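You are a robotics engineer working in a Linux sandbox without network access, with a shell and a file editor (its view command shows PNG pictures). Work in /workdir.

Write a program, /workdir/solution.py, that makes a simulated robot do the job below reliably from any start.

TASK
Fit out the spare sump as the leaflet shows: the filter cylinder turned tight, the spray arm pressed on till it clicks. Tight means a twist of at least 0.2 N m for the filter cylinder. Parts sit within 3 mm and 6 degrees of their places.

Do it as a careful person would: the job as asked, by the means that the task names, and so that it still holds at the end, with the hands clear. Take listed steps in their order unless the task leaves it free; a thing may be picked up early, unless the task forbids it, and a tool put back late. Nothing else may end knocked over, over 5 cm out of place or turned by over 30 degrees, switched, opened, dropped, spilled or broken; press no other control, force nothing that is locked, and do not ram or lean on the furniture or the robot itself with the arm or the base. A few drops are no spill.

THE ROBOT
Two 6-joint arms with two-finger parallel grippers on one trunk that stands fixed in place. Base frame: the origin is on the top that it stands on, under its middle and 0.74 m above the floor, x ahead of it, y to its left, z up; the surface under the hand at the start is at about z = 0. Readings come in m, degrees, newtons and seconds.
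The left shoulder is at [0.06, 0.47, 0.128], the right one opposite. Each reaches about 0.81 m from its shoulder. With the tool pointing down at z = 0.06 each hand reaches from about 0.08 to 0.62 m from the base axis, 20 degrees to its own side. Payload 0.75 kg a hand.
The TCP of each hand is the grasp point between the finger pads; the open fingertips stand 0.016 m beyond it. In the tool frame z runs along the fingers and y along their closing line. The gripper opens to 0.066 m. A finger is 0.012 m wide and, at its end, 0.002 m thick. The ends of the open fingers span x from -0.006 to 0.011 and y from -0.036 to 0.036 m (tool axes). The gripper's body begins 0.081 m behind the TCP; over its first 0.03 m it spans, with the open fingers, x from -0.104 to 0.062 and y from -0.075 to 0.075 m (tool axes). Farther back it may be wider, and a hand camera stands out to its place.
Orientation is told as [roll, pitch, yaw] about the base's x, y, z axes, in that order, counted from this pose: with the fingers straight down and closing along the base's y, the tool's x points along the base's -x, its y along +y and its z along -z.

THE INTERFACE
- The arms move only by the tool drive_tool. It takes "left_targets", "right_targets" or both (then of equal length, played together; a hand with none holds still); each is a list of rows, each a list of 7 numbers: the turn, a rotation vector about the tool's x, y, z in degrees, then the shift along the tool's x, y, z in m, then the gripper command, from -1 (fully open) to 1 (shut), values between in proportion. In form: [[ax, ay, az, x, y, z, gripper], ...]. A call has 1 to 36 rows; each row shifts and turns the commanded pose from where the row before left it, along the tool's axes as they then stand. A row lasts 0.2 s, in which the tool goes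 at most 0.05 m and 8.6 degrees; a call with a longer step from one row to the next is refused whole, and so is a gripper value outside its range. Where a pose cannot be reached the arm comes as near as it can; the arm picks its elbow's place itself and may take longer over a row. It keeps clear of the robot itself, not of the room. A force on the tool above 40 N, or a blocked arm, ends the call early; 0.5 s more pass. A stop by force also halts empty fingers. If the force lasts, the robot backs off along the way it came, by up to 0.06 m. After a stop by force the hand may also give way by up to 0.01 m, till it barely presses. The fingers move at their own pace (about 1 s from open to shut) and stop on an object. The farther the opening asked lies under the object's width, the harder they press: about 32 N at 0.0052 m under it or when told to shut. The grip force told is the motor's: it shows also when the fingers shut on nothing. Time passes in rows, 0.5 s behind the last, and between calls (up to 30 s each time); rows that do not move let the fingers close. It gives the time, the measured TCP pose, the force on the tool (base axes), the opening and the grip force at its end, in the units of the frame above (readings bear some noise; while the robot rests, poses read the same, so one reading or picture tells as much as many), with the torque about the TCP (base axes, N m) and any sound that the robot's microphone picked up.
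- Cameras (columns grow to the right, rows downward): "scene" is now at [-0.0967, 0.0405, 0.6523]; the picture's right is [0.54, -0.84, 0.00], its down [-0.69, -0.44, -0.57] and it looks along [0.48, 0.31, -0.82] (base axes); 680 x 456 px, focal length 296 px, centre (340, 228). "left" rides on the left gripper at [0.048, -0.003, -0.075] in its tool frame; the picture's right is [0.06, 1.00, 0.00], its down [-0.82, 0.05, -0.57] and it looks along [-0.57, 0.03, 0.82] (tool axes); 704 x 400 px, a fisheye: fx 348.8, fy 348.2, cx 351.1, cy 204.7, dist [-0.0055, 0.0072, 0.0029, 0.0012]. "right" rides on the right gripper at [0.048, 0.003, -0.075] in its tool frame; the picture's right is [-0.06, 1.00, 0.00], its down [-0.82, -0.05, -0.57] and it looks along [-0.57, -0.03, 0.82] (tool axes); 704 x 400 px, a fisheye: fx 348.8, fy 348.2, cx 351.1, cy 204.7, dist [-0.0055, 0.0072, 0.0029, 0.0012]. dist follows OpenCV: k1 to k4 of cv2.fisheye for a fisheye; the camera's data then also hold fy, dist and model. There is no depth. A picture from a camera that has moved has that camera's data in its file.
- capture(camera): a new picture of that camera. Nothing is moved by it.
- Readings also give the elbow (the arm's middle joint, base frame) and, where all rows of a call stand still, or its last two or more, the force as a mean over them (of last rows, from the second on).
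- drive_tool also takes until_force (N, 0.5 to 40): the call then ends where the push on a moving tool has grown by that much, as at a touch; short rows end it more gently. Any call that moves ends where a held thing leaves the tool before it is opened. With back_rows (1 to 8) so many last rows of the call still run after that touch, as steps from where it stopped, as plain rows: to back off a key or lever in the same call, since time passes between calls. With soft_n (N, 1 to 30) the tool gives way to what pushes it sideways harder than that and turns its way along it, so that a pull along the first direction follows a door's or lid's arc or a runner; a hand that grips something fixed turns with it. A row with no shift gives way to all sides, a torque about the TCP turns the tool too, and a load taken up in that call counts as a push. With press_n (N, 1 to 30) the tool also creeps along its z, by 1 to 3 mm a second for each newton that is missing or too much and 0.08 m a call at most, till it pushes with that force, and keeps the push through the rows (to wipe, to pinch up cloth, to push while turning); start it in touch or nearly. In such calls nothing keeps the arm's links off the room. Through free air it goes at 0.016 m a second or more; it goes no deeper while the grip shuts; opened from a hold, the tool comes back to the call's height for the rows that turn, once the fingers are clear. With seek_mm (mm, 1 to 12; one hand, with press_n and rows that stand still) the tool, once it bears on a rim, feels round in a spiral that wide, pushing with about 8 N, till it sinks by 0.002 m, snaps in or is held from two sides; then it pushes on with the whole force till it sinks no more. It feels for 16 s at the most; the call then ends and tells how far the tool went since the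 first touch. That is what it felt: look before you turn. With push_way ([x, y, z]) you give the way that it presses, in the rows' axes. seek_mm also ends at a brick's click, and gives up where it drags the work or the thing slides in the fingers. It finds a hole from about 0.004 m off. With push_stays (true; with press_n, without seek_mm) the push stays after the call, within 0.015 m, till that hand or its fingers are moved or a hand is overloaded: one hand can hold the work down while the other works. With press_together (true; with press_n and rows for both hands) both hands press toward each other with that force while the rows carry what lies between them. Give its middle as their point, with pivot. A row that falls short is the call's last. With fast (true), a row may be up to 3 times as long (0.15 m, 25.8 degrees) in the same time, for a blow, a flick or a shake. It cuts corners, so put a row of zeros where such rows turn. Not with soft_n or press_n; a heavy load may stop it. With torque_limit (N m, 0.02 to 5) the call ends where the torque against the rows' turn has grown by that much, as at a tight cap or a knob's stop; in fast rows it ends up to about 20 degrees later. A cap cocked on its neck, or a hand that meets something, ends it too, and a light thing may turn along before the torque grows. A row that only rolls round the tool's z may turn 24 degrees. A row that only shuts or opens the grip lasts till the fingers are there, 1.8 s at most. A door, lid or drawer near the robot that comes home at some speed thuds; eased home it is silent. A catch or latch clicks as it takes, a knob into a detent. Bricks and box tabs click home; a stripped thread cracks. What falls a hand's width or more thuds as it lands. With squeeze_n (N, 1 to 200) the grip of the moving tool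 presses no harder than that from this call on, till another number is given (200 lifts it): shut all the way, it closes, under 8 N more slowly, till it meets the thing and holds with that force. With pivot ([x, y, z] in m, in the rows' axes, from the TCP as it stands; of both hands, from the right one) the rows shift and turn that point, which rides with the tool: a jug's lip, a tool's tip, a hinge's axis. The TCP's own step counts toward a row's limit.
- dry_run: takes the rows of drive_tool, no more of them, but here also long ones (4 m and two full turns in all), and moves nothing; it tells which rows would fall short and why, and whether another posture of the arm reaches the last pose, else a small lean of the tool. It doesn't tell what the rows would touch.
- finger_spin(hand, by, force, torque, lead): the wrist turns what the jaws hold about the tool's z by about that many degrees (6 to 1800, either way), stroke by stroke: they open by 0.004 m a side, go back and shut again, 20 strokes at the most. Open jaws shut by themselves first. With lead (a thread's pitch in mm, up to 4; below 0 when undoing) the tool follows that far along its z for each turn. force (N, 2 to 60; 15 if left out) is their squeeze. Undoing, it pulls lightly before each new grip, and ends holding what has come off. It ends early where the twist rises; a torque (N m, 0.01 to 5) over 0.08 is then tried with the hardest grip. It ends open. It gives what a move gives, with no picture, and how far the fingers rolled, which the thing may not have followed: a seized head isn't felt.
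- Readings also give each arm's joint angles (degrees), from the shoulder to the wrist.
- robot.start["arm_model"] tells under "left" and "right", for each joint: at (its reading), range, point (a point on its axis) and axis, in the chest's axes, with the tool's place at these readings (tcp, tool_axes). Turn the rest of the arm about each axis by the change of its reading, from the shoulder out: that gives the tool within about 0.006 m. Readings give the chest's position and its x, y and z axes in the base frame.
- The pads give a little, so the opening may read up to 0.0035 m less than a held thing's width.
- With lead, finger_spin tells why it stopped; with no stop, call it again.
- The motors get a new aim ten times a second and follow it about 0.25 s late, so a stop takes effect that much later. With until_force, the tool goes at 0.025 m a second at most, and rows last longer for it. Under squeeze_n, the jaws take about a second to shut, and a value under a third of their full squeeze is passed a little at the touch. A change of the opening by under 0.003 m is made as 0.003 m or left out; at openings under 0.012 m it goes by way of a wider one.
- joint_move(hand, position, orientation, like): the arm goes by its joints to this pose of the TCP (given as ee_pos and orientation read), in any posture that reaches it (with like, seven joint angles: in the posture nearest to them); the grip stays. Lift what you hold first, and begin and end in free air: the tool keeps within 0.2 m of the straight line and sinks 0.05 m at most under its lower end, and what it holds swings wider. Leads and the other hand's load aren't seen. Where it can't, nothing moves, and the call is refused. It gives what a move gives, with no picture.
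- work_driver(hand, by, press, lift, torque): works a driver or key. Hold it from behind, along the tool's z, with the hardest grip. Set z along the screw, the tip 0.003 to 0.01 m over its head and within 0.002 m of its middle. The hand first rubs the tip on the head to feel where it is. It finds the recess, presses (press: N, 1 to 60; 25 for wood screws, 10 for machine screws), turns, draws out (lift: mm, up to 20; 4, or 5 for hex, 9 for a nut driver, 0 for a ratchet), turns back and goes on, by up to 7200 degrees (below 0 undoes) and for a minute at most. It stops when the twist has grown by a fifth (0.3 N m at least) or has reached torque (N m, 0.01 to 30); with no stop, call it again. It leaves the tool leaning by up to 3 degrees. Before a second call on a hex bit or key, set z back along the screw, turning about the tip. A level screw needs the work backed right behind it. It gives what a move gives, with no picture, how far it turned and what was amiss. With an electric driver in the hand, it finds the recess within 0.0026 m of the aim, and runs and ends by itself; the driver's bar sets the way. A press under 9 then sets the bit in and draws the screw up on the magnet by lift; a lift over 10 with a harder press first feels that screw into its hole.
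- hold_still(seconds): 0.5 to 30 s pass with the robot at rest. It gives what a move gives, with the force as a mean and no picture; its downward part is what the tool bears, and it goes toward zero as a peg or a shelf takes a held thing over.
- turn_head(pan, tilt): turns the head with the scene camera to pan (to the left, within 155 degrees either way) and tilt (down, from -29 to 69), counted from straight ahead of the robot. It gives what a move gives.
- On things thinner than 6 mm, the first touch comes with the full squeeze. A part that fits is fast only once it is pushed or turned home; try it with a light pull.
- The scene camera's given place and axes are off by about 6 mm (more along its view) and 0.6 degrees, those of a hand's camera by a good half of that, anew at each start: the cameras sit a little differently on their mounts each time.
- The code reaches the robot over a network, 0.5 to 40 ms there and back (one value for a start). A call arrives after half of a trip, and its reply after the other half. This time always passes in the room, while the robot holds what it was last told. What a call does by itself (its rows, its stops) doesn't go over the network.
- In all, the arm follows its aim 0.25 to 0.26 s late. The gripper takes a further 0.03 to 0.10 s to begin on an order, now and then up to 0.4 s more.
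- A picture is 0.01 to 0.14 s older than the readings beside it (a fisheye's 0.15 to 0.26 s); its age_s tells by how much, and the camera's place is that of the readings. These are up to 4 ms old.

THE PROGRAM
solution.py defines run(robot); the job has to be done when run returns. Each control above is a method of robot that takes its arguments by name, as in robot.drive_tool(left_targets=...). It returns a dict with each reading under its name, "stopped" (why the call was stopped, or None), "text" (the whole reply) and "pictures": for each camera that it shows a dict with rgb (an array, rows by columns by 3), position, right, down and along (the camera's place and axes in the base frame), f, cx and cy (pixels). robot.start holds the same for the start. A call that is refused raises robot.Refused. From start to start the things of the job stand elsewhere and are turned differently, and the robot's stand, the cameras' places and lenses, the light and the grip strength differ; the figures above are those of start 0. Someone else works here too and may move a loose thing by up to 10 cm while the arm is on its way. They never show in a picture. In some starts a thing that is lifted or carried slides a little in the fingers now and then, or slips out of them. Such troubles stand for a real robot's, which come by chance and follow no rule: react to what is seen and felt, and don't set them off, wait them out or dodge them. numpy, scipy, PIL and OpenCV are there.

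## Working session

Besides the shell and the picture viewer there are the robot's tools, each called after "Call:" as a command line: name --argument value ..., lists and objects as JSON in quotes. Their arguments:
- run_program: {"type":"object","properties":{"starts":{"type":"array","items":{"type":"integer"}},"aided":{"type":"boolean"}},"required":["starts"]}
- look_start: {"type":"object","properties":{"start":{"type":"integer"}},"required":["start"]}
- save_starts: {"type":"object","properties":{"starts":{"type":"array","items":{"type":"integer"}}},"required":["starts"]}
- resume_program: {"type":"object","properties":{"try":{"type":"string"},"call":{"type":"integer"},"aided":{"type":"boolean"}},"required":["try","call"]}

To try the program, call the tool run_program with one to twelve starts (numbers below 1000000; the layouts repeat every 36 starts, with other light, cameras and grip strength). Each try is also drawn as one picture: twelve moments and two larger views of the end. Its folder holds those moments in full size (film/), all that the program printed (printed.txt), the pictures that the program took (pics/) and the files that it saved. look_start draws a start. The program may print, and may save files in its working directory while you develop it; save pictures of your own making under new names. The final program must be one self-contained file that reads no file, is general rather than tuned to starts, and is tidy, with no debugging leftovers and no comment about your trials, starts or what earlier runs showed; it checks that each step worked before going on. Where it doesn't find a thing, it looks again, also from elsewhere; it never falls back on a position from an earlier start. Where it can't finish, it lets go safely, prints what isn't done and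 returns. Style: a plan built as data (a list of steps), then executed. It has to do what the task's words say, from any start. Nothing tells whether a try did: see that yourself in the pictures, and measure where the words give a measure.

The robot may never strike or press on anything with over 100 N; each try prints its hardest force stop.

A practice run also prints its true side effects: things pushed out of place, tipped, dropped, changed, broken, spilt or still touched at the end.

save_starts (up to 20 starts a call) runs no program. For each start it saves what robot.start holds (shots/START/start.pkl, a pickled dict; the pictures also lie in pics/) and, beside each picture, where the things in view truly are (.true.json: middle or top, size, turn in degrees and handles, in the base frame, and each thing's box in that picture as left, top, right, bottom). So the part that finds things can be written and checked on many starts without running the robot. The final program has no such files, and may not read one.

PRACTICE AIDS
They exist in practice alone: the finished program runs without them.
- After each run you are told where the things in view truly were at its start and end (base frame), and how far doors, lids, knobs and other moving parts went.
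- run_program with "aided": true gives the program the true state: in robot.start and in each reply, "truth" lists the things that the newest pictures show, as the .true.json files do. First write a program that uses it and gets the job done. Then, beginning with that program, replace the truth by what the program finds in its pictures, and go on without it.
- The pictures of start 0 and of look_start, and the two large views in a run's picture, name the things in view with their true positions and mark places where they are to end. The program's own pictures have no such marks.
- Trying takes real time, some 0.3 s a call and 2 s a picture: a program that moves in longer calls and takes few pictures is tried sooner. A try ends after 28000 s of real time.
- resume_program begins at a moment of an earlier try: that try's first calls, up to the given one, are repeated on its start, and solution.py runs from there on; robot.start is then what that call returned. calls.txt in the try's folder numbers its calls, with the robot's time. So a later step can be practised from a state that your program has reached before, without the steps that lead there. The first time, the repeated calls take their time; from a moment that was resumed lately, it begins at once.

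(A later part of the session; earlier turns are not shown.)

Call:
run_program --starts '[360,361,362,363,364,365,366,367,368,369,370,371]' --aided false

```text
start 360: the program ran to its end; ended at 581 s after 440 calls; force stops 0; side effects: none; picture: runs/034_start360/film.png
truly, at the start (base frame, m): flat filter screen middle [0.365, 0.446, 0.011], turned -46.0 degrees; bearing ring middle [0.476, 0.161, 0.006], turned 89.0 degrees; strainer basket middle [0.378, -0.022, 0.028], turned -45.0 degrees; short spray arm middle [0.37, 0.082, 0.013], turned 2.0 degrees; filter cylinder middle [0.479, -0.026, 0.034], turned 172.0 degrees; thumb nut middle [0.26, -0.359, 0.124], turned -90.0 degrees; pump housing middle [0.246, -0.305, 0.111], turned -90.0 degrees; thumb nut middle [0.26, -0.251, 0.124], turned -90.0 degrees; scaled impeller middle [0.245, -0.45, 0.012], turned -70.0 degrees; leaflet middle [0.514, -0.305, 0.133], turned -90.0 degrees; leaflet middle [0.619, 0.235, 0.133], turned -90.0 degrees
truly, at the end (base frame, m): flat filter screen middle [0.32, 0.235, 0.083], turned -90.0 degrees; strainer basket middle [0.32, 0.196, 0.083], turned 88.0 degrees; short spray arm middle [0.32, 0.275, 0.141], turned -90.0 degrees; filter cylinder middle [0.32, 0.195, 0.058], turned 92.0 degrees; thumb nut middle [0.26, -0.359, 0.124], turned -90.0 degrees; scaled impeller middle [0.245, -0.45, 0.012], turned -70.0 degrees; green handwheel middle [0.32, 0.622, 0.008], turned -56.0 degrees; pump housing middle [0.246, -0.305, 0.111], turned -90.0 degrees; chrome cover middle [0.305, 0.707, 0.011], turned 90.0 degrees; blue handwheel middle [0.406, 0.622, 0.008], turned -90.0 degrees; thumb nut middle [0.26, -0.251, 0.124], turned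 -90.0 degrees; chrome cover middle [0.385, 0.71, 0.011], turned 90.0 degrees; red handwheel middle [0.492, 0.622, 0.008], turned -73.0 degrees; chrome cover middle [0.465, 0.707, 0.011], turned 90.0 degrees; leaflet middle [0.514, -0.305, 0.133], turned -90.0 degrees; stem cap middle [0.24, 0.865, 0.008], turned 90.0 degrees
The sump is fitted out.

start 361: the program ran to its end; ended at 534 s after 348 calls; force stops 0; side effects: none; picture: runs/034_start361/film.png
truly, at the start (base frame, m): flat filter screen middle [0.282, 0.163, 0.011], turned 165.0 degrees; bearing ring middle [0.411, -0.322, 0.006], turned 38.0 degrees; strainer basket middle [0.122, -0.317, 0.028], turned 25.0 degrees; short spray arm middle [0.228, -0.214, 0.013], turned -3.0 degrees; filter cylinder middle [0.448, -0.149, 0.034], turned -44.0 degrees; chrome cover middle [0.385, 0.41, 0.011], turned 90.0 degrees; thumb nut middle [0.26, -0.551, 0.124], turned -90.0 degrees; chrome cover middle [0.465, 0.407, 0.011], turned 90.0 degrees; chrome cover middle [0.305, 0.407, 0.011], turned 90.0 degrees; blue handwheel middle [0.406, 0.322, 0.008], turned -90.0 degrees; scrap tray middle [0.26, -0.437, 0.013], turned -92.0 degrees; green handwheel middle [0.32, 0.322, 0.008], turned -56.0 degrees; red handwheel middle [0.492, 0.322, 0.008], turned -73.0 degrees; stem cap middle [0.24, 0.565, 0.008], turned 90.0 degrees; pump housing middle [0.246, -0.605, 0.111], turned -90.0 degrees; leaflet middle [0.618, 0.625, 0.133], turned -90.0 degrees
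truly, at the end (base frame, m): flat filter screen middle [0.32, -0.065, 0.083], turned -90.0 degrees; strainer basket middle [0.32, -0.106, 0.083], turned -91.0 degrees; short spray arm middle [0.32, -0.025, 0.141], turned 90.0 degrees; filter cylinder middle [0.32, -0.105, 0.058], turned 59.0 degrees; thumb nut middle [0.26, -0.551, 0.124], turned -90.0 degrees; pump housing middle [0.246, -0.605, 0.111], turned -90.0 degrees; thumb nut middle [0.26, -0.659, 0.124], turned -90.0 degrees; new impeller middle [0.26, -0.605, 0.099], turned -90.0 degrees; stem cap middle [0.24, 0.565, 0.008], turned 90.0 degrees; scrap tray middle [0.26, -0.437, 0.013], turned -92.0 degrees; chrome cover middle [0.305, 0.407, 0.011], turned 90.0 degrees; leaflet middle [0.514, -0.605, 0.133], turned -90.0 degrees; chrome cover middle [0.385, 0.41, 0.011], turned 90.0 degrees; scaled impeller middle [0.245, -0.75, 0.012], turned -70.0 degrees; green handwheel middle [0.32, 0.322, 0.008], turned -56.0 degrees; chrome cover middle [0.465, 0.407, 0.011], turned 90.0 degrees
The sump is fitted out.

start 362: the program ran to its end; ended at 472 s after 315 calls; force stops 0; side effects: none; picture: runs/034_start362/film.png
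truly, at the start (base frame, m): flat filter screen middle [0.289, 0.065, 0.011], turned 171.0 degrees; bearing ring middle [0.275, -0.395, 0.006], turned -15.0 degrees; strainer basket middle [0.365, -0.492, 0.028], turned -73.0 degrees; short spray arm middle [0.36, -0.323, 0.013], turned -1.0 degrees; filter cylinder middle [0.45, -0.415, 0.034], turned -75.0 degrees; stem cap middle [0.24, 0.465, 0.008], turned 90.0 degrees; chrome cover middle [0.305, 0.307, 0.011], turned 90.0 degrees; chrome cover middle [0.385, 0.31, 0.011], turned 90.0 degrees; thumb nut middle [0.26, -0.651, 0.124], turned -90.0 degrees; chrome cover middle [0.465, 0.307, 0.011], turned 90.0 degrees; scrap tray middle [0.26, -0.537, 0.013], turned -92.0 degrees; leaflet middle [0.619, 0.525, 0.133], turned -90.0 degrees; green handwheel middle [0.32, 0.222, 0.008], turned -56.0 degrees; blue handwheel middle [0.406, 0.222, 0.008], turned -90.0 degrees; pump housing middle [0.246, -0.705, 0.111], turned -90.0 degrees; leaflet middle [0.619, -0.165, 0.133], turned -90.0 degrees
truly, at the end (base frame, m): flat filter screen middle [0.32, -0.165, 0.083], turned -90.0 degrees; strainer basket middle [0.321, -0.206, 0.083], turned -91.0 degrees; short spray arm middle [0.32, -0.125, 0.141], turned 90.0 degrees; filter cylinder middle [0.32, -0.205, 0.058], turned -104.0 degrees; thumb nut middle [0.26, -0.651, 0.124], turned -90.0 degrees; pump housing middle [0.246, -0.705, 0.111], turned -90.0 degrees; thumb nut middle [0.26, -0.759, 0.124], turned -90.0 degrees; scrap tray middle [0.26, -0.537, 0.013], turned -92.0 degrees; stem cap middle [0.24, 0.465, 0.008], turned 90.0 degrees; leaflet middle [0.514, -0.705, 0.133], turned -90.0 degrees; chrome cover middle [0.305, 0.307, 0.011], turned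 90.0 degrees; chrome cover middle [0.385, 0.31, 0.011], turned 90.0 degrees; leaflet middle [0.619, 0.525, 0.133], turned -90.0 degrees; scaled impeller middle [0.245, -0.85, 0.012], turned -70.0 degrees; chrome cover middle [0.465, 0.307, 0.011], turned 90.0 degrees; green handwheel middle [0.32, 0.222, 0.008], turned -56.0 degrees
The sump is fitted out.

start 363: the program ran to its end; ended at 595 s after 387 calls; force stops 0; side effects: none; picture: runs/034_start363/film.png
truly, at the start (base frame, m): flat filter screen middle [0.372, 0.447, 0.011], turned 175.0 degrees; bearing ring middle [0.355, -0.15, 0.006], turned -166.0 degrees; strainer basket middle [0.339, -0.016, 0.028], turned 159.0 degrees; short spray arm middle [0.322, 0.076, 0.013], turned 4.0 degrees; filter cylinder middle [0.428, -0.01, 0.034], turned -87.0 degrees; thumb nut middle [0.26, -0.359, 0.124], turned -90.0 degrees; pump housing middle [0.246, -0.305, 0.111], turned -90.0 degrees; thumb nut middle [0.26, -0.251, 0.124], turned -90.0 degrees; scaled impeller middle [0.245, -0.45, 0.012], turned -70.0 degrees; leaflet middle [0.613, 0.209, 0.133], turned -90.0 degrees; leaflet middle [0.514, -0.305, 0.133], turned -90.0 degrees; blue handwheel middle [0.406, 0.622, 0.008], turned -90.0 degrees; green handwheel middle [0.32, 0.622, 0.008], turned -56.0 degrees; red handwheel middle [0.492, 0.622, 0.008], turned -73.0 degrees; chrome cover middle [0.385, 0.71, 0.011], turned 90.0 degrees; chrome cover middle [0.305, 0.707, 0.011], turned 90.0 degrees
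truly, at the end (base frame, m): flat filter screen middle [0.32, 0.235, 0.083], turned -90.0 degrees; strainer basket middle [0.32, 0.194, 0.083], turned -88.0 degrees; short spray arm middle [0.32, 0.275, 0.141], turned -90.0 degrees; filter cylinder middle [0.32, 0.195, 0.058], turned -154.0 degrees; thumb nut middle [0.26, -0.359, 0.124], turned -90.0 degrees; scaled impeller middle [0.245, -0.45, 0.012], turned -70.0 degrees; pump housing middle [0.246, -0.305, 0.111], turned -90.0 degrees; green handwheel middle [0.32, 0.622, 0.008], turned -56.0 degrees; thumb nut middle [0.26, -0.251, 0.124], turned -90.0 degrees; chrome cover middle [0.305, 0.707, 0.011], turned 90.0 degrees; blue handwheel middle [0.406, 0.622, 0.008], turned -90.0 degrees; chrome cover middle [0.385, 0.71, 0.011], turned 90.0 degrees; red handwheel middle [0.492, 0.622, 0.008], turned -73.0 degrees; chrome cover middle [0.465, 0.707, 0.011], turned 90.0 degrees; leaflet middle [0.514, -0.305, 0.133], turned -90.0 degrees
Trouble as I try to lay the flat filter screen into the sump: the flat filter screen slipped out of the fingers.
Trouble as I try to put the bearing ring over the spindle: the bearing ring slipped out of the fingers.
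The sump is fitted out.

start 364: the program ran to its end; ended at 489 s after 340 calls; force stops 0; side effects: none; picture: runs/034_start364/film.png
truly, at the start (base frame, m): flat filter screen middle [0.23, 0.144, 0.011], turned 174.0 degrees; bearing ring middle [0.46, -0.205, 0.006], turned 108.0 degrees; strainer basket middle [0.368, -0.378, 0.028], turned 88.0 degrees; short spray arm middle [0.308, -0.285, 0.013], turned 3.0 degrees; filter cylinder middle [0.499, -0.323, 0.034], turned -93.0 degrees; thumb nut middle [0.26, -0.551, 0.124], turned -90.0 degrees; chrome cover middle [0.385, 0.41, 0.011], turned 90.0 degrees; chrome cover middle [0.465, 0.407, 0.011], turned 90.0 degrees; scrap tray middle [0.26, -0.437, 0.013], turned -92.0 degrees; chrome cover middle [0.305, 0.407, 0.011], turned 90.0 degrees; pump housing middle [0.246, -0.605, 0.111], turned -90.0 degrees; blue handwheel middle [0.406, 0.322, 0.008], turned -90.0 degrees; green handwheel middle [0.32, 0.322, 0.008], turned -56.0 degrees; red handwheel middle [0.492, 0.322, 0.008], turned -73.0 degrees; stem cap middle [0.24, 0.565, 0.008], turned 90.0 degrees; thumb nut middle [0.26, -0.659, 0.124], turned -90.0 degrees
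truly, at the end (base frame, m): flat filter screen middle [0.319, -0.065, 0.083], turned -90.0 degrees; strainer basket middle [0.32, -0.105, 0.083], turned 89.0 degrees; short spray arm middle [0.32, -0.025, 0.141], turned -90.0 degrees; filter cylinder middle [0.32, -0.105, 0.058], turned -137.0 degrees; thumb nut middle [0.26, -0.551, 0.124], turned -90.0 degrees; pump housing middle [0.246, -0.605, 0.111], turned -90.0 degrees; thumb nut middle [0.26, -0.659, 0.124], turned -90.0 degrees; new impeller middle [0.26, -0.605, 0.099], turned -90.0 degrees; stem cap middle [0.24, 0.565, 0.008], turned 90.0 degrees; scrap tray middle [0.26, -0.437, 0.013], turned -92.0 degrees; chrome cover middle [0.305, 0.407, 0.011], turned 90.0 degrees; leaflet middle [0.514, -0.605, 0.133], turned -90.0 degrees; chrome cover middle [0.385, 0.41, 0.011], turned 90.0 degrees; scaled impeller middle [0.245, -0.75, 0.012], turned -70.0 degrees; green handwheel middle [0.32, 0.322, 0.008], turned -56.0 degrees; chrome cover middle [0.465, 0.407, 0.011], turned 90.0 degrees
The sump is fitted out.

start 365: the program ran to its end; ended at 444 s after 293 calls; force stops 0; side effects: none; picture: runs/034_start365/film.png
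truly, at the start (base frame, m): flat filter screen middle [0.262, 0.464, 0.011], turned -84.0 degrees; bearing ring middle [0.197, -0.03, 0.006], turned -52.0 degrees; strainer basket middle [0.343, -0.022, 0.028], turned 90.0 degrees; short spray arm middle [0.36, 0.077, 0.013], turned -1.0 degrees; filter cylinder middle [0.458, -0.034, 0.034], turned 24.0 degrees; thumb nut middle [0.26, -0.359, 0.124], turned -90.0 degrees; pump housing middle [0.246, -0.305, 0.111], turned -90.0 degrees; thumb nut middle [0.26, -0.251, 0.124], turned -90.0 degrees; scaled impeller middle [0.245, -0.45, 0.012], turned -70.0 degrees; leaflet middle [0.514, -0.305, 0.133], turned -90.0 degrees; leaflet middle [0.611, 0.23, 0.133], turned -90.0 degrees
truly, at the end (base frame, m): flat filter screen middle [0.32, 0.234, 0.083], turned -91.0 degrees; strainer basket middle [0.319, 0.195, 0.083], turned -91.0 degrees; short spray arm middle [0.32, 0.275, 0.141], turned -91.0 degrees; filter cylinder middle [0.32, 0.195, 0.058], turned -51.0 degrees; thumb nut middle [0.26, -0.359, 0.124], turned -90.0 degrees; scaled impeller middle [0.245, -0.45, 0.012], turned -70.0 degrees; pump housing middle [0.246, -0.305, 0.111], turned -90.0 degrees; green handwheel middle [0.32, 0.622, 0.008], turned -56.0 degrees; blue handwheel middle [0.406, 0.622, 0.008], turned -90.0 degrees; chrome cover middle [0.305, 0.707, 0.011], turned 90.0 degrees; thumb nut middle [0.26, -0.251, 0.124], turned -90.0 degrees; chrome cover middle [0.385, 0.71, 0.011], turned 90.0 degrees; red handwheel middle [0.492, 0.622, 0.008], turned -73.0 degrees; chrome cover middle [0.465, 0.707, 0.011], turned 90.0 degrees; leaflet middle [0.514, -0.305, 0.133], turned -90.0 degrees; stem cap middle [0.24, 0.865, 0.008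], turned 90.0 degrees
The sump is fitted out.

start 366: the program ran to its end; ended at 523 s after 348 calls; force stops 0; side effects: none; picture: runs/034_start366/film.png
truly, at the start (base frame, m): flat filter screen middle [0.197, 0.176, 0.011], turned -86.0 degrees; bearing ring middle [0.519, -0.326, 0.006], turned 106.0 degrees; strainer basket middle [0.366, -0.386, 0.028], turned -108.0 degrees; short spray arm middle [0.29, -0.248, 0.013], turned 6.0 degrees; filter cylinder middle [0.449, -0.144, 0.034], turned 122.0 degrees; thumb nut middle [0.26, -0.551, 0.124], turned -90.0 degrees; pump housing middle [0.246, -0.605, 0.111], turned -90.0 degrees; thumb nut middle [0.26, -0.659, 0.124], turned -90.0 degrees; leaflet middle [0.514, -0.605, 0.133], turned -90.0 degrees; chrome cover middle [0.305, 0.407, 0.011], turned 90.0 degrees; chrome cover middle [0.385, 0.41, 0.011], turned 90.0 degrees; stem cap middle [0.24, 0.565, 0.008], turned 90.0 degrees; scrap tray middle [0.26, -0.437, 0.013], turned -92.0 degrees; green handwheel middle [0.32, 0.322, 0.008], turned -56.0 degrees; chrome cover middle [0.465, 0.407, 0.011], turned 90.0 degrees; blue handwheel middle [0.406, 0.322, 0.008], turned -90.0 degrees
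truly, at the end (base frame, m): flat filter screen middle [0.321, -0.065, 0.083], turned -90.0 degrees; strainer basket middle [0.319, -0.106, 0.083], turned -90.0 degrees; short spray arm middle [0.32, -0.025, 0.141], turned 90.0 degrees; filter cylinder middle [0.32, -0.105, 0.058], turned 45.0 degrees; thumb nut middle [0.26, -0.551, 0.124], turned -90.0 degrees; pump housing middle [0.246, -0.605, 0.111], turned -90.0 degrees; thumb nut middle [0.26, -0.659, 0.124], turned -90.0 degrees; new impeller middle [0.26, -0.605, 0.099], turned -90.0 degrees; stem cap middle [0.24, 0.565, 0.008], turned 90.0 degrees; scrap tray middle [0.26, -0.437, 0.013], turned -92.0 degrees; chrome cover middle [0.305, 0.407, 0.011], turned 90.0 degrees; chrome cover middle [0.385, 0.41, 0.011], turned 90.0 degrees; leaflet middle [0.514, -0.605, 0.133], turned -90.0 degrees; scaled impeller middle [0.245, -0.75, 0.012], turned -70.0 degrees; green handwheel middle [0.32, 0.322, 0.008], turned -56.0 degrees; chrome cover middle [0.465, 0.407, 0.011], turned 90.0 degrees
The sump is fitted out.

start 367: the program ran to its end; ended at 732 s after 404 calls; force stops 0; side effects: none; picture: runs/034_start367/film.png
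truly, at the start (base frame, m): flat filter screen middle [0.349, 0.429, 0.011], turned 158.0 degrees; bearing ring middle [0.425, -0.003, 0.006], turned -114.0 degrees; strainer basket middle [0.15, -0.009, 0.028], turned -154.0 degrees; short spray arm middle [0.313, 0.076, 0.013], turned 2.0 degrees; filter cylinder middle [0.334, -0.019, 0.034], turned -95.0 degrees; thumb nut middle [0.26, -0.359, 0.124], turned -90.0 degrees; pump housing middle [0.246, -0.305, 0.111], turned -90.0 degrees; new impeller middle [0.26, -0.305, 0.099], turned -90.0 degrees; thumb nut middle [0.26, -0.251, 0.124], turned -90.0 degrees; scaled impeller middle [0.245, -0.45, 0.012], turned -70.0 degrees; leaflet middle [0.611, 0.252, 0.133], turned -89.0 degrees; leaflet middle [0.514, -0.305, 0.133], turned -90.0 degrees; green handwheel middle [0.32, 0.622, 0.008], turned -56.0 degrees; blue handwheel middle [0.406, 0.622, 0.008], turned -90.0 degrees; red handwheel middle [0.492, 0.622, 0.008], turned -73.0 degrees
truly, at the end (base frame, m): flat filter screen middle [0.32, 0.235, 0.083], turned -90.0 degrees; bearing ring middle [0.32, 0.275, 0.122], turned -24.0 degrees; strainer basket middle [0.32, 0.196, 0.083], turned 90.0 degrees; short spray arm middle [0.317, 0.07, 0.025], turned 0.0 degrees; filter cylinder middle [0.32, 0.195, 0.058], turned -64.0 degrees; thumb nut middle [0.26, -0.359, 0.124], turned -90.0 degrees; scaled impeller middle [0.245, -0.45, 0.012], turned -70.0 degrees; pump housing middle [0.246, -0.305, 0.111], turned -90.0 degrees; green handwheel middle [0.32, 0.622, 0.008], turned -56.0 degrees; thumb nut middle [0.26, -0.251, 0.124], turned -90.0 degrees; blue handwheel middle [0.406, 0.622, 0.008], turned -90.0 degrees; leaflet middle [0.514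, -0.305, 0.133], turned -90.0 degrees
Trouble as I try to set the strainer basket into the cylinder: the strainer basket isn't where it was.
Trouble as I try to put the spray arm on the spindle: the spray arm slipped out of the fingers.
Trouble as I try to put the spray arm on the spindle: the spray arm is nowhere to be seen.
Trouble as I try to put the spray arm on the spindle: the spray arm is nowhere to be seen.
Trouble as I try to put the spray arm on the spindle: the spray arm is nowhere to be seen.
Trouble as I try to put the spray arm on the spindle: the spray arm is nowhere to be seen.
Trouble as I try to put the spray arm on the spindle: the spray arm is nowhere to be seen.
Trouble as I try to put the spray arm on the spindle: the spray arm is nowhere to be seen.
Not done: put the spray arm on the spindle; press the spray arm on till it clicks; take the hands clear.

start 368: the program ran to its end; ended at 782 s after 458 calls; force stops 0; side effects: none; picture: runs/034_start368/film.png
truly, at the start (base frame, m): flat filter screen middle [0.169, 0.237, 0.011], turned 34.0 degrees; bearing ring middle [0.467, -0.236, 0.006], turned 26.0 degrees; strainer basket middle [0.207, -0.211, 0.028], turned -44.0 degrees; short spray arm middle [0.177, -0.083, 0.013], turned -3.0 degrees; filter cylinder middle [0.368, -0.175, 0.034], turned -168.0 degrees; chrome cover middle [0.385, 0.51, 0.011], turned 90.0 degrees; blue handwheel middle [0.406, 0.422, 0.008], turned -90.0 degrees; chrome cover middle [0.465, 0.507, 0.011], turned 90.0 degrees; chrome cover middle [0.305, 0.507, 0.011], turned 90.0 degrees; green handwheel middle [0.32, 0.422, 0.008], turned -56.0 degrees; red handwheel middle [0.492, 0.422, 0.008], turned -73.0 degrees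; thumb nut middle [0.26, -0.451, 0.124], turned -90.0 degrees; scrap tray middle [0.26, -0.337, 0.013], turned -92.0 degrees; pump housing middle [0.246, -0.505, 0.111], turned -90.0 degrees; stem cap middle [0.24, 0.665, 0.008], turned 90.0 degrees; leaflet middle [0.619, 0.725, 0.133], turned -90.0 degrees
truly, at the end (base frame, m): flat filter screen middle [0.32, 0.034, 0.083], turned -91.0 degrees; strainer basket middle [0.32, -0.006, 0.083], turned -91.0 degrees; short spray arm middle [0.32, 0.075, 0.141], turned -91.0 degrees; filter cylinder middle [0.32, -0.005, 0.058], turned 87.0 degrees; thumb nut middle [0.26, -0.559, 0.124], turned -90.0 degrees; thumb nut middle [0.26, -0.451, 0.124], turned -90.0 degrees; pump housing middle [0.246, -0.505, 0.111], turned -90.0 degrees; new impeller middle [0.26, -0.505, 0.099], turned -90.0 degrees; chrome cover middle [0.305, 0.507, 0.011], turned 90.0 degrees; scaled impeller middle [0.245, -0.65, 0.012], turned -70.0 degrees; stem cap middle [0.24, 0.665, 0.008], turned 90.0 degrees; chrome cover middle [0.385, 0.51, 0.011], turned 90.0 degrees; green handwheel middle [0.32, 0.422, 0.008], turned -56.0 degrees; leaflet middle [0.514, -0.505, 0.133], turned -90.0 degrees; blue handwheel middle [0.406, 0.422, 0.008], turned -90.0 degrees; scrap tray middle [0.26, -0.337, 0.013], turned -92.0 degrees
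Trouble as I try to lay the flat filter screen into the sump: the flat filter screen isn't where it was.
Trouble as I try to lay the flat filter screen into the sump: the flat filter screen slipped out of the fingers.
Trouble as I try to set the filter cylinder into the bore: the filter cylinder slipped out of the fingers.
The sump is fitted out.

start 369: the program ran to its end; ended at 584 s after 350 calls; force stops 0; side effects: none; picture: runs/034_start369/film.png
truly, at the start (base frame, m): flat filter screen middle [0.343, 0.13, 0.011], turned -38.0 degrees; bearing ring middle [0.106, -0.219, 0.006], turned 105.0 degrees; strainer basket middle [0.448, -0.309, 0.028], turned 18.0 degrees; short spray arm middle [0.36, -0.223, 0.013], turned -1.0 degrees; filter cylinder middle [0.457, -0.138, 0.034], turned 61.0 degrees; chrome cover middle [0.305, 0.407, 0.011], turned 90.0 degrees; chrome cover middle [0.385, 0.41, 0.011], turned 90.0 degrees; stem cap middle [0.24, 0.565, 0.008], turned 90.0 degrees; thumb nut middle [0.26, -0.551, 0.124], turned -90.0 degrees; green handwheel middle [0.32, 0.322, 0.008], turned -56.0 degrees; chrome cover middle [0.465, 0.407, 0.011], turned 90.0 degrees; scrap tray middle [0.26, -0.437, 0.013], turned -92.0 degrees; blue handwheel middle [0.406, 0.322, 0.008], turned -90.0 degrees; pump housing middle [0.246, -0.605, 0.111], turned -90.0 degrees; red handwheel middle [0.492, 0.322, 0.008], turned -73.0 degrees; leaflet middle [0.619, 0.625, 0.133], turned -90.0 degrees
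truly, at the end (base frame, m): flat filter screen middle [0.319, -0.065, 0.083], turned -90.0 degrees; bearing ring middle [0.32, -0.025, 0.122], turned 58.0 degrees; strainer basket middle [0.321, -0.105, 0.083], turned -91.0 degrees; short spray arm middle [0.32, -0.025, 0.141], turned -90.0 degrees; filter cylinder middle [0.32, -0.105, 0.058], turned -16.0 degrees; thumb nut middle [0.26, -0.551, 0.124], turned -90.0 degrees; pump housing middle [0.246, -0.605, 0.111], turned -90.0 degrees; thumb nut middle [0.26, -0.659, 0.124], turned -90.0 degrees; new impeller middle [0.26, -0.605, 0.099], turned -90.0 degrees; stem cap middle [0.24, 0.565, 0.008], turned 90.0 degrees; scrap tray middle [0.26, -0.437, 0.013], turned -92.0 degrees; chrome cover middle [0.305, 0.407, 0.011], turned 90.0 degrees; leaflet middle [0.514, -0.605, 0.133], turned -90.0 degrees; chrome cover middle [0.385, 0.41, 0.011], turned 90.0 degrees; scaled impeller middle [0.245, -0.75, 0.012], turned -70.0 degrees; green handwheel middle [0.32, 0.322, 0.008], turned -56.0 degrees
Trouble as I try to put the bearing ring over the spindle: the bearing ring isn't where it was.
The sump is fitted out.

start 370: the program ran to its end; ended at 518 s after 327 calls; force stops 0; side effects: none; picture: runs/034_start370/film.png
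truly, at the start (base frame, m): flat filter screen middle [0.338, 0.086, 0.011], turned -66.0 degrees; bearing ring middle [0.418, -0.361, 0.006], turned -20.0 degrees; strainer basket middle [0.325, -0.321, 0.028], turned -57.0 degrees; short spray arm middle [0.11, -0.2, 0.013], turned -30.0 degrees; filter cylinder middle [0.584, -0.359, 0.034], turned -16.0 degrees; thumb nut middle [0.26, -0.601, 0.124], turned -90.0 degrees; chrome cover middle [0.385, 0.36, 0.011], turned 90.0 degrees; scrap tray middle [0.26, -0.487, 0.013], turned -92.0 degrees; chrome cover middle [0.465, 0.357, 0.011], turned 90.0 degrees; pump housing middle [0.247, -0.655, 0.111], turned -90.0 degrees; chrome cover middle [0.305, 0.357, 0.011], turned 90.0 degrees; leaflet middle [0.618, 0.575, 0.133], turned -90.0 degrees; stem cap middle [0.24, 0.515, 0.008], turned 90.0 degrees; thumb nut middle [0.26, -0.709, 0.124], turned -90.0 degrees; blue handwheel middle [0.406, 0.272, 0.008], turned -90.0 degrees; green handwheel middle [0.32, 0.272, 0.008], turned -56.0 degrees
truly, at the end (base frame, m): flat filter screen middle [0.32, -0.115, 0.083], turned -90.0 degrees; strainer basket middle [0.32, -0.156, 0.083], turned 89.0 degrees; short spray arm middle [0.32, -0.075, 0.141], turned -90.0 degrees; filter cylinder middle [0.32, -0.155, 0.058], turned -46.0 degrees; thumb nut middle [0.26, -0.601, 0.124], turned -90.0 degrees; pump housing middle [0.247, -0.655, 0.111], turned -90.0 degrees; thumb nut middle [0.26, -0.709, 0.124], turned -90.0 degrees; stem cap middle [0.24, 0.515, 0.008], turned 90.0 degrees; scrap tray middle [0.26, -0.487, 0.013], turned -92.0 degrees; chrome cover middle [0.305, 0.357, 0.011], turned 90.0 degrees; leaflet middle [0.514, -0.655, 0.133], turned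 -90.0 degrees; chrome cover middle [0.385, 0.36, 0.011], turned 90.0 degrees; scaled impeller middle [0.245, -0.8, 0.012], turned -70.0 degrees; chrome cover middle [0.465, 0.357, 0.011], turned 90.0 degrees; green handwheel middle [0.32, 0.272, 0.008], turned -56.0 degrees; leaflet middle [0.618, 0.575, 0.133], turned -90.0 degrees
Trouble as I try to set the filter cylinder into the bore: the filter cylinder isn't where it was.
The sump is fitted out.

start 371: the program ran to its end; ended at 475 s after 310 calls; force stops 0; side effects: none; picture: runs/034_start371/film.png
truly, at the start (base frame, m): flat filter screen middle [0.33, 0.088, 0.011], turned -62.0 degrees; bearing ring middle [0.258, -0.378, 0.006], turned 155.0 degrees; strainer basket middle [0.373, -0.367, 0.028], turned -52.0 degrees; short spray arm middle [0.271, -0.27, 0.013], turned -4.0 degrees; filter cylinder middle [0.499, -0.37, 0.034], turned -99.0 degrees; chrome cover middle [0.385, 0.36, 0.011], turned 90.0 degrees; chrome cover middle [0.465, 0.357, 0.011], turned 90.0 degrees; chrome cover middle [0.305, 0.357, 0.011], turned 90.0 degrees; thumb nut middle [0.26, -0.601, 0.124], turned -90.0 degrees; leaflet middle [0.618, 0.575, 0.133], turned -90.0 degrees; stem cap middle [0.24, 0.515, 0.008], turned 90.0 degrees; scrap tray middle [0.26, -0.487, 0.013], turned -92.0 degrees; blue handwheel middle [0.406, 0.272, 0.008], turned -90.0 degrees; green handwheel middle [0.32, 0.272, 0.008], turned -56.0 degrees; red handwheel middle [0.492, 0.272, 0.008], turned -73.0 degrees; pump housing middle [0.247, -0.655, 0.111], turned -90.0 degrees
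truly, at the end (base frame, m): flat filter screen middle [0.321, -0.115, 0.083], turned -90.0 degrees; strainer basket middle [0.321, -0.155, 0.083], turned 89.0 degrees; short spray arm middle [0.32, -0.075, 0.141], turned 91.0 degrees; filter cylinder middle [0.32, -0.155, 0.058], turned -103.0 degrees; thumb nut middle [0.26, -0.601, 0.124], turned -90.0 degrees; pump housing middle [0.247, -0.655, 0.111], turned -90.0 degrees; thumb nut middle [0.26, -0.709, 0.124], turned -90.0 degrees; stem cap middle [0.24, 0.515, 0.008], turned 90.0 degrees; scrap tray middle [0.26, -0.487, 0.013], turned -92.0 degrees; chrome cover middle [0.305, 0.357, 0.011], turned 90.0 degrees; leaflet middle [0.514, -0.655, 0.133], turned -90.0 degrees; chrome cover middle [0.385, 0.36, 0.011], turned 90.0 degrees; scaled impeller middle [0.245, -0.8, 0.012], turned -70.0 degrees; chrome cover middle [0.465, 0.357, 0.011], turned 90.0 degrees; green handwheel middle [0.32, 0.272, 0.008], turned -56.0 degrees; leaflet middle [0.618, 0.575, 0.133], turned -90.0 degrees
Trouble as I try to set the filter cylinder into the bore: the filter cylinder isn't where it was.
The sump is fitted out.
```

```bash
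cd /workdir && ls runs/034_start367/pics | tail -60 | tr '\n' ' '; ls runs/034_start367/film; grep -n -v -E "drive_tool|hold_still" runs/034_start367/calls.txt | tail -70 | tr '\n' ';'
```

```text
336_scene.json 336_scene.png 339_scene.json 339_scene.png 342_scene.json 342_scene.png 345_left.json 345_left.png 348_left.json 348_left.png 355_scene.json 355_scene.png 358_scene.json 358_scene.png 361_scene.json 361_scene.png 364_left.json 364_left.png 367_left.json 367_left.png 373_scene.json 373_scene.png 376_scene.json 376_scene.png 379_scene.json 379_scene.png 382_left.json 382_left.png 385_left.json 385_left.png 391_scene.json 391_scene.png 394_scene.json 394_scene.png 397_scene.json 397_scene.png 400_left.json 400_left.png 403_left.json 403_left.png 409_scene.json 409_scene.png 412_scene.json 412_scene.png 415_scene.json 415_scene.png 418_left.json 418_left.png 421_left.json 421_left.png 427_scene.json 427_scene.png 430_scene.json 430_scene.png 433_scene.json 433_scene.png 436_left.json 436_left.png 439_left.json 439_left.png 00_0s.png
01_54s.png
02_106s.png
03_154s.png
04_221s.png
05_304s.png
06_430s.png
07_513s.png
08_604s.png
09_648s.png
10_691s.png
11_732s.png
166:166 291.2 s capture;170:170 303.2 s turn_head;172:172 304.2 s capture;175:175 327.5 s capture;178:178 330.4 s capture;181:181 332.6 s capture;184:184 334.6 s capture;190:190 340.1 s capture;194:194 350.0 s capture;197:197 352.6 s capture;217:217 373.4 s capture;220:220 381.9 s capture;223:223 384.0 s capture;226:226 386.0 s capture;240:240 397.2 s capture;244:244 404.1 s capture;247:247 407.0 s capture;272:272 430.8 s capture;275:275 440.1 s capture;278:278 442.7 s capture;281:281 444.7 s capture;293:293 454.3 s capture;299:299 466.6 s turn_head;301:301 467.6 s capture;302:302 475.6 s turn_head;304:304 476.6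 s capture;305:305 484.9 s turn_head;307:307 485.9 s capture;310:310 499.1 s capture;313:313 502.3 s capture;317:317 512.3 s turn_head;319:319 513.3 s capture;320:320 521.6 s turn_head;322:322 522.6 s capture;323:323 530.9 s turn_head;325:325 531.9 s capture;328:328 545.1 s capture;331:331 548.3 s capture;335:335 558.3 s turn_head;337:337 559.3 s capture;338:338 567.5 s turn_head;340:340 568.5 s capture;341:341 576.4 s turn_head;343:343 577.4 s capture;346:346 590.1 s capture;349:349 593.4 s capture;353:353 602.7 s turn_head;355:355 603.7 s capture;356:356 611.6 s turn_head;358:358 612.6 s capture;359:359 620.7 s turn_head;361:361 621.7 s capture;364:364 634.3 s capture;367:367 637.6 s capture;371:371 646.9 s turn_head;373:373 647.9 s capture;374:374 655.9 s turn_head;376:376 656.9 s capture;377:377 664.3 s turn_head;379:379 665.3 s capture;382:382 677.7 s capture;385:385 681.0 s capture;389:389 690.3 s turn_head;391:391 691.3 s capture;392:392 699.3 s turn_head;394:394 700.3 s capture;395:395 708.4 s turn_head;397:397 709.4 s capture;400:400 722.5 s capture;403:403 725.8 s capture;
```

View /workdir/runs/034_start367/film.png

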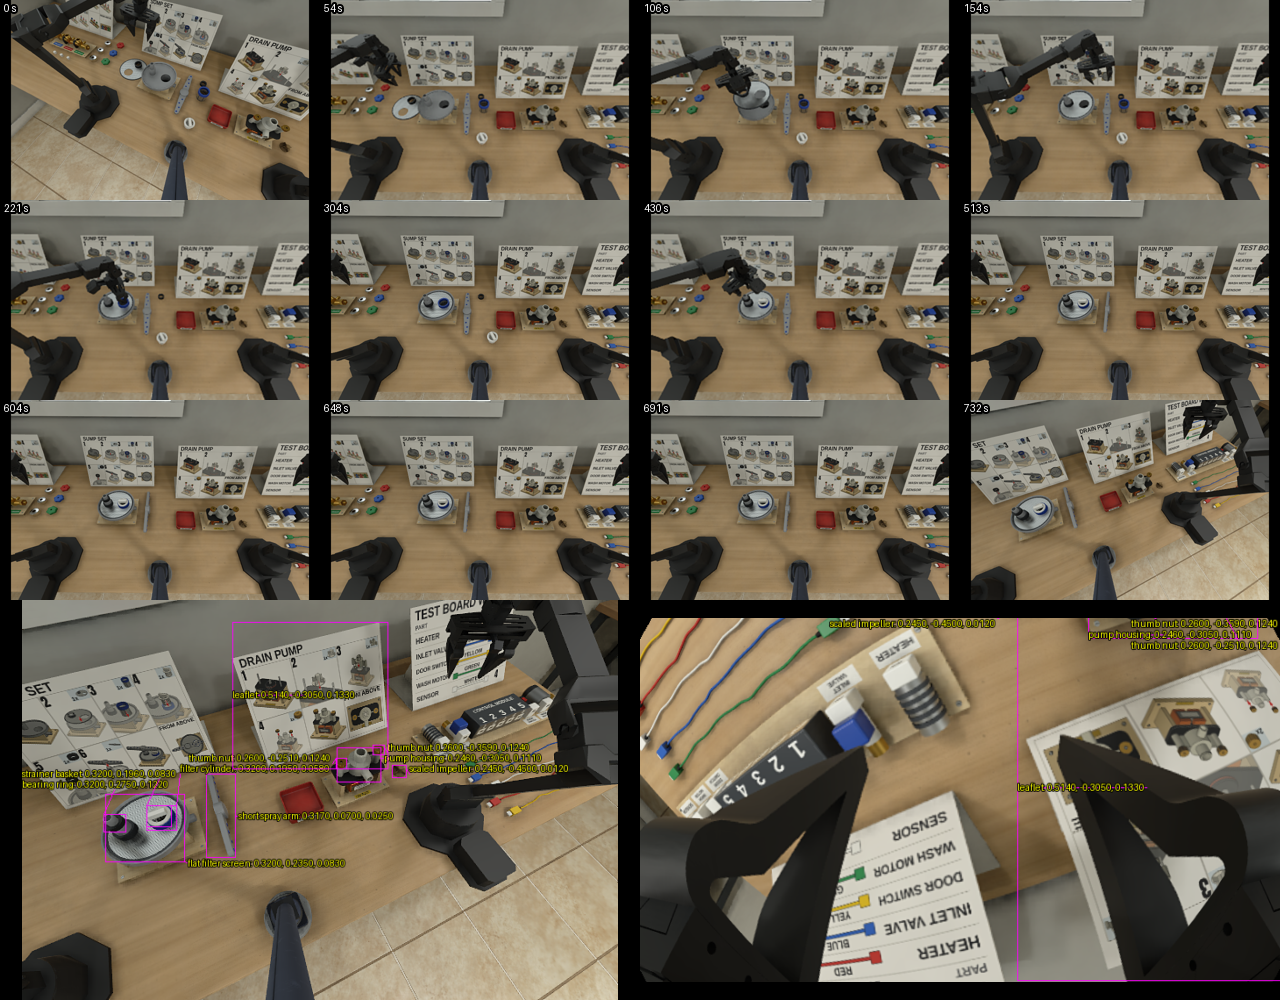

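```bash
cd /workdir && python3 - <<'E'
import cv2,numpy as np
a=cv2.imread('runs/034_start367/pics/336_scene.png'); b=cv2.imread('runs/034_start367/pics/342_scene.png')
def z(im,x,y,w,h,s): return cv2.resize(im[y:y+h,x:x+w],None,fx=s,fy=s,interpolation=cv2.INTER_CUBIC)
A=z(a,200,170,160,160,4); B=z(b,80,180,160,160,4)
c=cv2.imread('runs/034_start367/pics/348_left.png'); c=cv2.resize(c,(1280,727))
cv2.imwrite('v/a.png',np.vstack([np.hstack([A,B]),c]))
E
ls runs/034_start367/pics | grep png | tr '\n' ' ' | cut -c1-1200; sed -n 280,300p runs/034_start367/calls.txt | tr '\n' ';'; ls exp; cat exp/drop.py
```

```text
000_left.png 000_right.png 000_scene.png 006_scene.png 010_left.png 014_left.png 018_left.png 023_left.png 027_left.png 030_left.png 037_left.png 047_left.png 051_left.png 070_left.png 093_left.png 098_left.png 101_left.png 105_left.png 119_left.png 125_left.png 128_left.png 154_left.png 158_left.png 187_left.png 190_left.png 193_left.png 200_scene.png 204_left.png 207_left.png 210_left.png 213_left.png 219_left.png 224_left.png 227_left.png 248_left.png 251_left.png 254_left.png 257_left.png 272_left.png 276_left.png 279_left.png 306_left.png 309_left.png 312_left.png 315_left.png 328_left.png 336_scene.png 339_scene.png 342_scene.png 345_left.png 348_left.png 355_scene.png 358_scene.png 361_scene.png 364_left.png 367_left.png 373_scene.png 376_scene.png 379_scene.png 382_left.png 385_left.png 391_scene.png 394_scene.png 397_scene.png 400_left.png 403_left.png 409_scene.png 412_scene.png 415_scene.png 418_left.png 421_left.png 427_scene.png 430_scene.png 433_scene.png 436_left.png 439_left.png 
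280 444.7 s hold_still;281 444.7 s capture;282 445.5 s drive_tool;283 446.2 s drive_tool;284 446.9 s drive_tool;285 447.6 s drive_tool;286 448.3 s drive_tool;287 449.1 s drive_tool;288 449.8 s drive_tool;289 450.9 s drive_tool;290 452.0 s drive_tool;291 453.3 s drive_tool;292 454.3 s hold_still;293 454.3 s capture;294 456.1 s drive_tool;295 457.8 s drive_tool;296 459.3 s drive_tool;297 460.6 s drive_tool;298 465.6 s drive_tool;299 466.6 s turn_head;300 467.6 s hold_still;drop.py
drop2.py
drop3.py
e1.py
e2.py
e3.py
e4.py
e5.py
e6.py
e7.py
e8.py
h.py
rec.py
trace.py
turn2.py
DROPPED=set(); ROWS=lambda: 6
_follow=Arm.follow
def follow(self,path):
    if self.load is not None and len(path)>10 and self.load.shape not in DROPPED and INROUTE[0]:
        sh=self.load.shape; DROPPED.add(sh); k=min(ROWS(),len(path)-2)
        drive=self.drive
        def cut(steps,**o):
            g=float(np.clip(1-2*(self.load.width+0.012)/WIDEST,-1,1))
            rows=[[*np.degrees(turn_vector(s[:3,:3])).tolist(),*s[:3,3].tolist(),1.0 if i<k-2 else g] for i,s in enumerate(steps[:k])]
            self.load=None
            self.take_reading(self.robot.drive_tool(**{self.side+'_targets':rows}))
            self.aim=self.told_tool
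        self.drive=cut
        try: _follow(self,path)
        finally: del self.drive
        self.take_reading(self.robot.hold_still(seconds=1.0))
        say('DROP',sh.name,'from',fmt(self.tool)); LAST.append(sh)
        raise Trouble(f'the {sh.name} was let go')
    return _follow(self,path)
Arm.follow=follow
INROUTE=[False]; LAST=[]
_travel=Job.travel
def travel(j,a,g):
    INROUTE[0]=True
    try: _travel(j,a,g)
    finally: INROUTE[0]=False
Job.travel=travel
def _landed(r,c,b,s):
    while LAST: sh=LAST.pop(); say('LANDED',sh.name,TRUTH.get(sh.name),'now',CALLS[0],'found',fmt(b.places.get(sh)))
wrap(Bench,'update',_landed)
```

View /workdir/v/a.png

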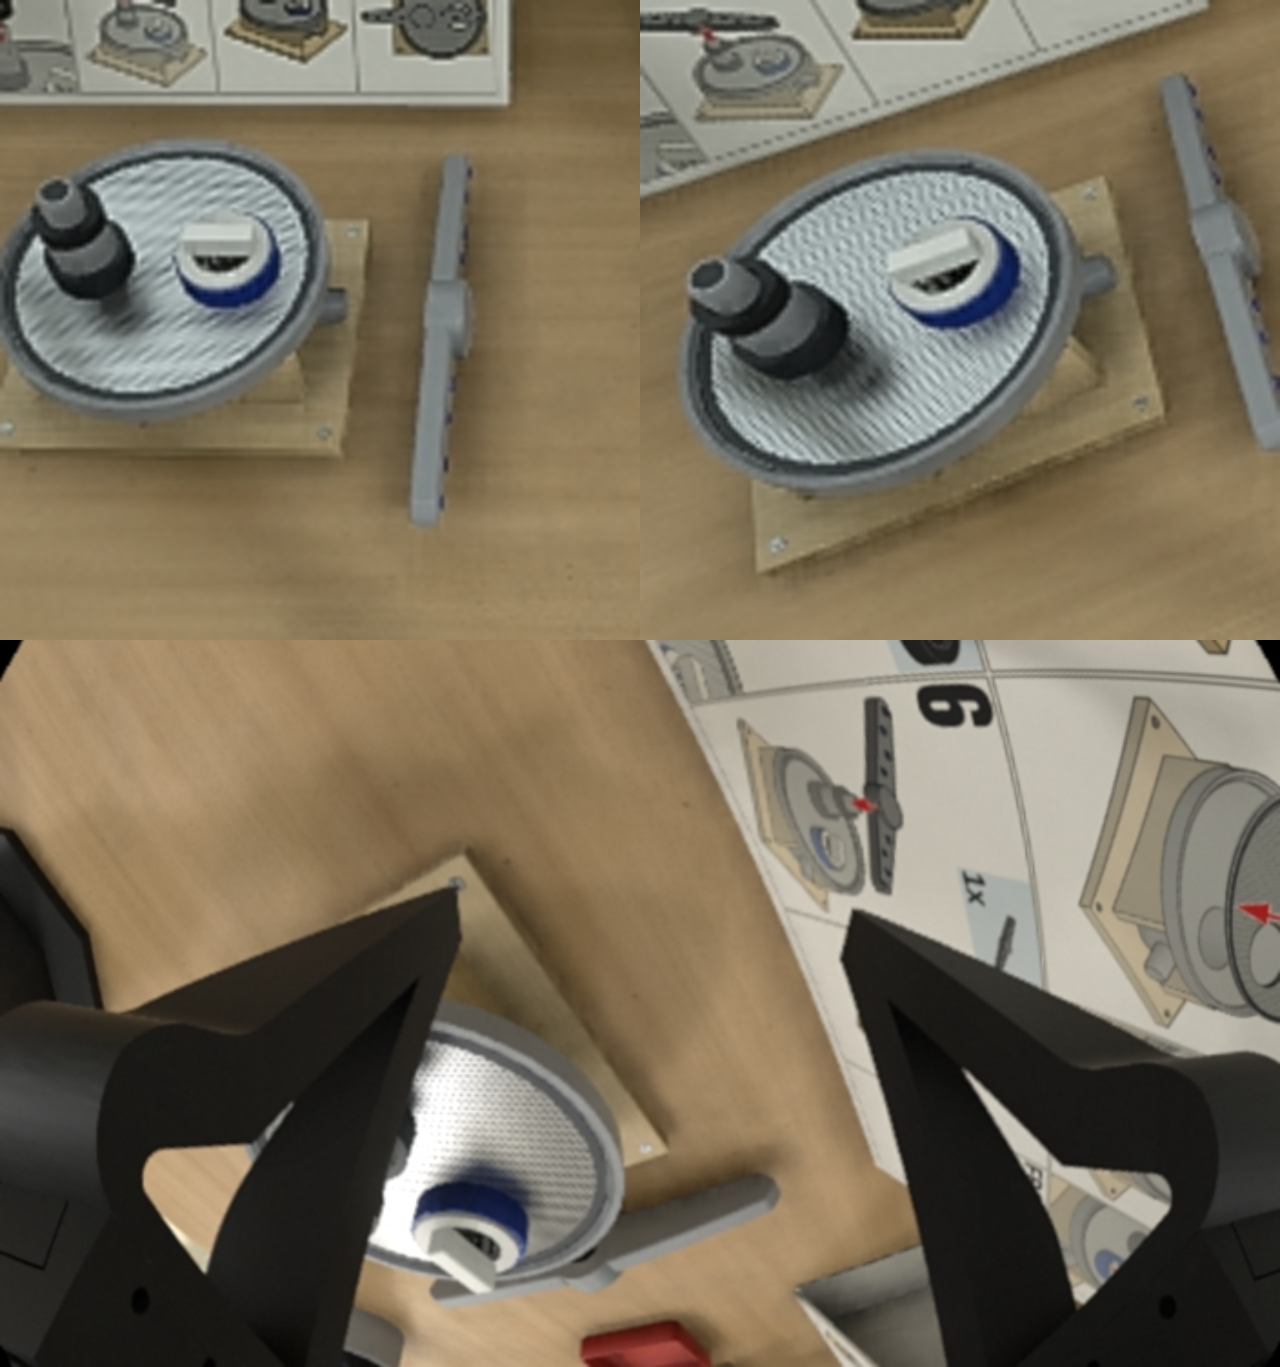

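```bash
cd /workdir && grep -l "slipped" runs/*/printed.txt | while read f; do d=$(dirname $f); echo "== $d: $(grep slipped $f | sed 's/.*: the//' | tr '\n' ';' | cut -c1-150)"; if [ -f $d/log.txt ]; then grep -B3 -A3 "slipped" $d/log.txt | grep -E "route|open|slipped" | cut -c1-150; fi; done | tail -90
```

```text
== runs/020_start11:  flat filter screen slipped out of the fingers.;
  #38 route right n26 to [308. -71. 190.] worst 7.5
!! Trouble as I try to lay the flat filter screen into the sump: the flat filter screen slipped out of the fingers.
  #39 route right n46 to [ 260. -540.  300.] worst 0.0
== runs/020_start4:  spray arm slipped out of the fingers.;
  #297 route right n28 to [313. -16. 188.] worst 0.0
!! Trouble as I try to put the spray arm on the spindle: the spray arm slipped out of the fingers.
  #298 route right n37 to [ 260. -540.  300.] worst 0.0
== runs/022_start28:  strainer basket slipped out of the fingers.; spray arm slipped out of the fingers.;
  #210 route right n59 to [ 318. -103.  177.] worst 0.1
!! Trouble as I try to set the strainer basket into the cylinder: the strainer basket slipped out of the fingers.
  #211 route right n33 to [ 260. -540.  300.] worst 0.0
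  #334 route right n60 to [314. -20. 203.] worst 0.0
!! Trouble as I try to put the spray arm on the spindle: the spray arm slipped out of the fingers.
  #335 route right n27 to [ 260. -540.  300.] worst 0.0
== runs/026_start21:  flat filter screen slipped out of the fingers.;
  #32 route left n22 to [141.  79.  60.] worst 0.0
!! Trouble as I try to lay the flat filter screen into the sump: the flat filter screen slipped out of the fingers.
   #34 open 0.012 0.0121 F [-0.4  0.4  0. ] [-0.04 -0.08  0.02] [268.  143.6  67.8] z[0.1 0.3] yaw67.7
== runs/026_start23:  bearing ring slipped out of the fingers.;
  #279 route right n42 to [306. -72. 188.] worst 0.1
!! Trouble as I try to put the bearing ring over the spindle: the bearing ring slipped out of the fingers.
   #281 open 0.012 0.0119 F [ 0.8 -0.2  0.1] [ 0.05  0.02 -0.01] [ 209.6 -325.7  188.2] z[-0.7 -0.6] yaw-105.7
== runs/030_start8:  strainer basket slipped out of the fingers.;
  #323 route right n35 to [101.  99.  84.] worst 0.4
!! Trouble as I try to juggle: the strainer basket slipped out of the fingers.
   #325 open 0.012 0.012 F [-0.4 -0.1  0.2] [-0.02  0.02  0.  ] [  67.7 -173.9  191.7] z[22.  10.6] yaw12.2
  #326 route right n39 to [ 260. -540.  300.] worst 0.0
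== runs/031_start106:  flat filter screen slipped out of the fingers.; flat filter screen slipped out of the fingers.;
!! Trouble as I try to lay the flat filter screen into the sump: the flat filter screen slipped out of the fingers.
   #37 open 0.0144 0.014 F [ 0.1 -2.1  0.4] [ 0.01 -0.05  0.05] [309.5 407.8  69.6] z[-0.4 -0.1] yaw64.7
!! Trouble as I try to lay the flat filter screen into the sump: the flat filter screen slipped out of the fingers.
   #58 open 0.012 0.012 F [ 0.4 -0.8  0. ] [ 0.02 -0.04  0.02] [304.9 404.9  78.2] z[ 0.5 -4.1] yaw63.3
== runs/031_start111:  flat filter screen slipped out of the fingers.;
!! Trouble as I try to lay the flat filter screen into the sump: the flat filter screen slipped out of the fingers.
   #31 open 0.0283 0.0281 F [ 0.2  0.4 -0.2] [ 0.02 -0.01  0.03] [417.4 447.   69.5] z[-0.5 -0.1] yaw-19.6
== runs/032_start124:  strainer basket slipped out of the fingers.;
  #213 route right n32 to [ 312. -105.  175.] worst 0.1
!! Trouble as I try to set the strainer basket into the cylinder: the strainer basket slipped out of the fingers.
  #214 route right n27 to [ 260. -540.  300.] worst 0.0
== runs/033_start229:  flat filter screen slipped out of the fingers.;
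  #33 route left n8 to [132.  85.  60.] worst 0.0
!! Trouble as I try to lay the flat filter screen into the sump: the flat filter screen slipped out of the fingers.
   #35 open 0.012 0.012 F [1.3 1.6 0.5] [-0.07  0.01 -0.04] [135.7  83.3  60.4] z[1.1 0.1] yaw-120.3
== runs/033_start234:  flat filter screen slipped out of the fingers.;
  #30 route left n16 to [315. 265. 191.] worst 0.0
!! Trouble as I try to lay the flat filter screen into the sump: the flat filter screen slipped out of the fingers.
   #32 open 0.012 0.012 F [0.8 0.4 0.9] [0.   0.09 0.03] [299.9 491.7 150.3] z[-0.6  0. ] yaw116.8
== runs/034_start363:  flat filter screen slipped out of the fingers.; bearing ring slipped out of the fingers.;
== runs/034_start367:  spray arm slipped out of the fingers.;
== runs/034_start368:  flat filter screen slipped out of the fingers.; filter cylinder slipped out of the fingers.;
```

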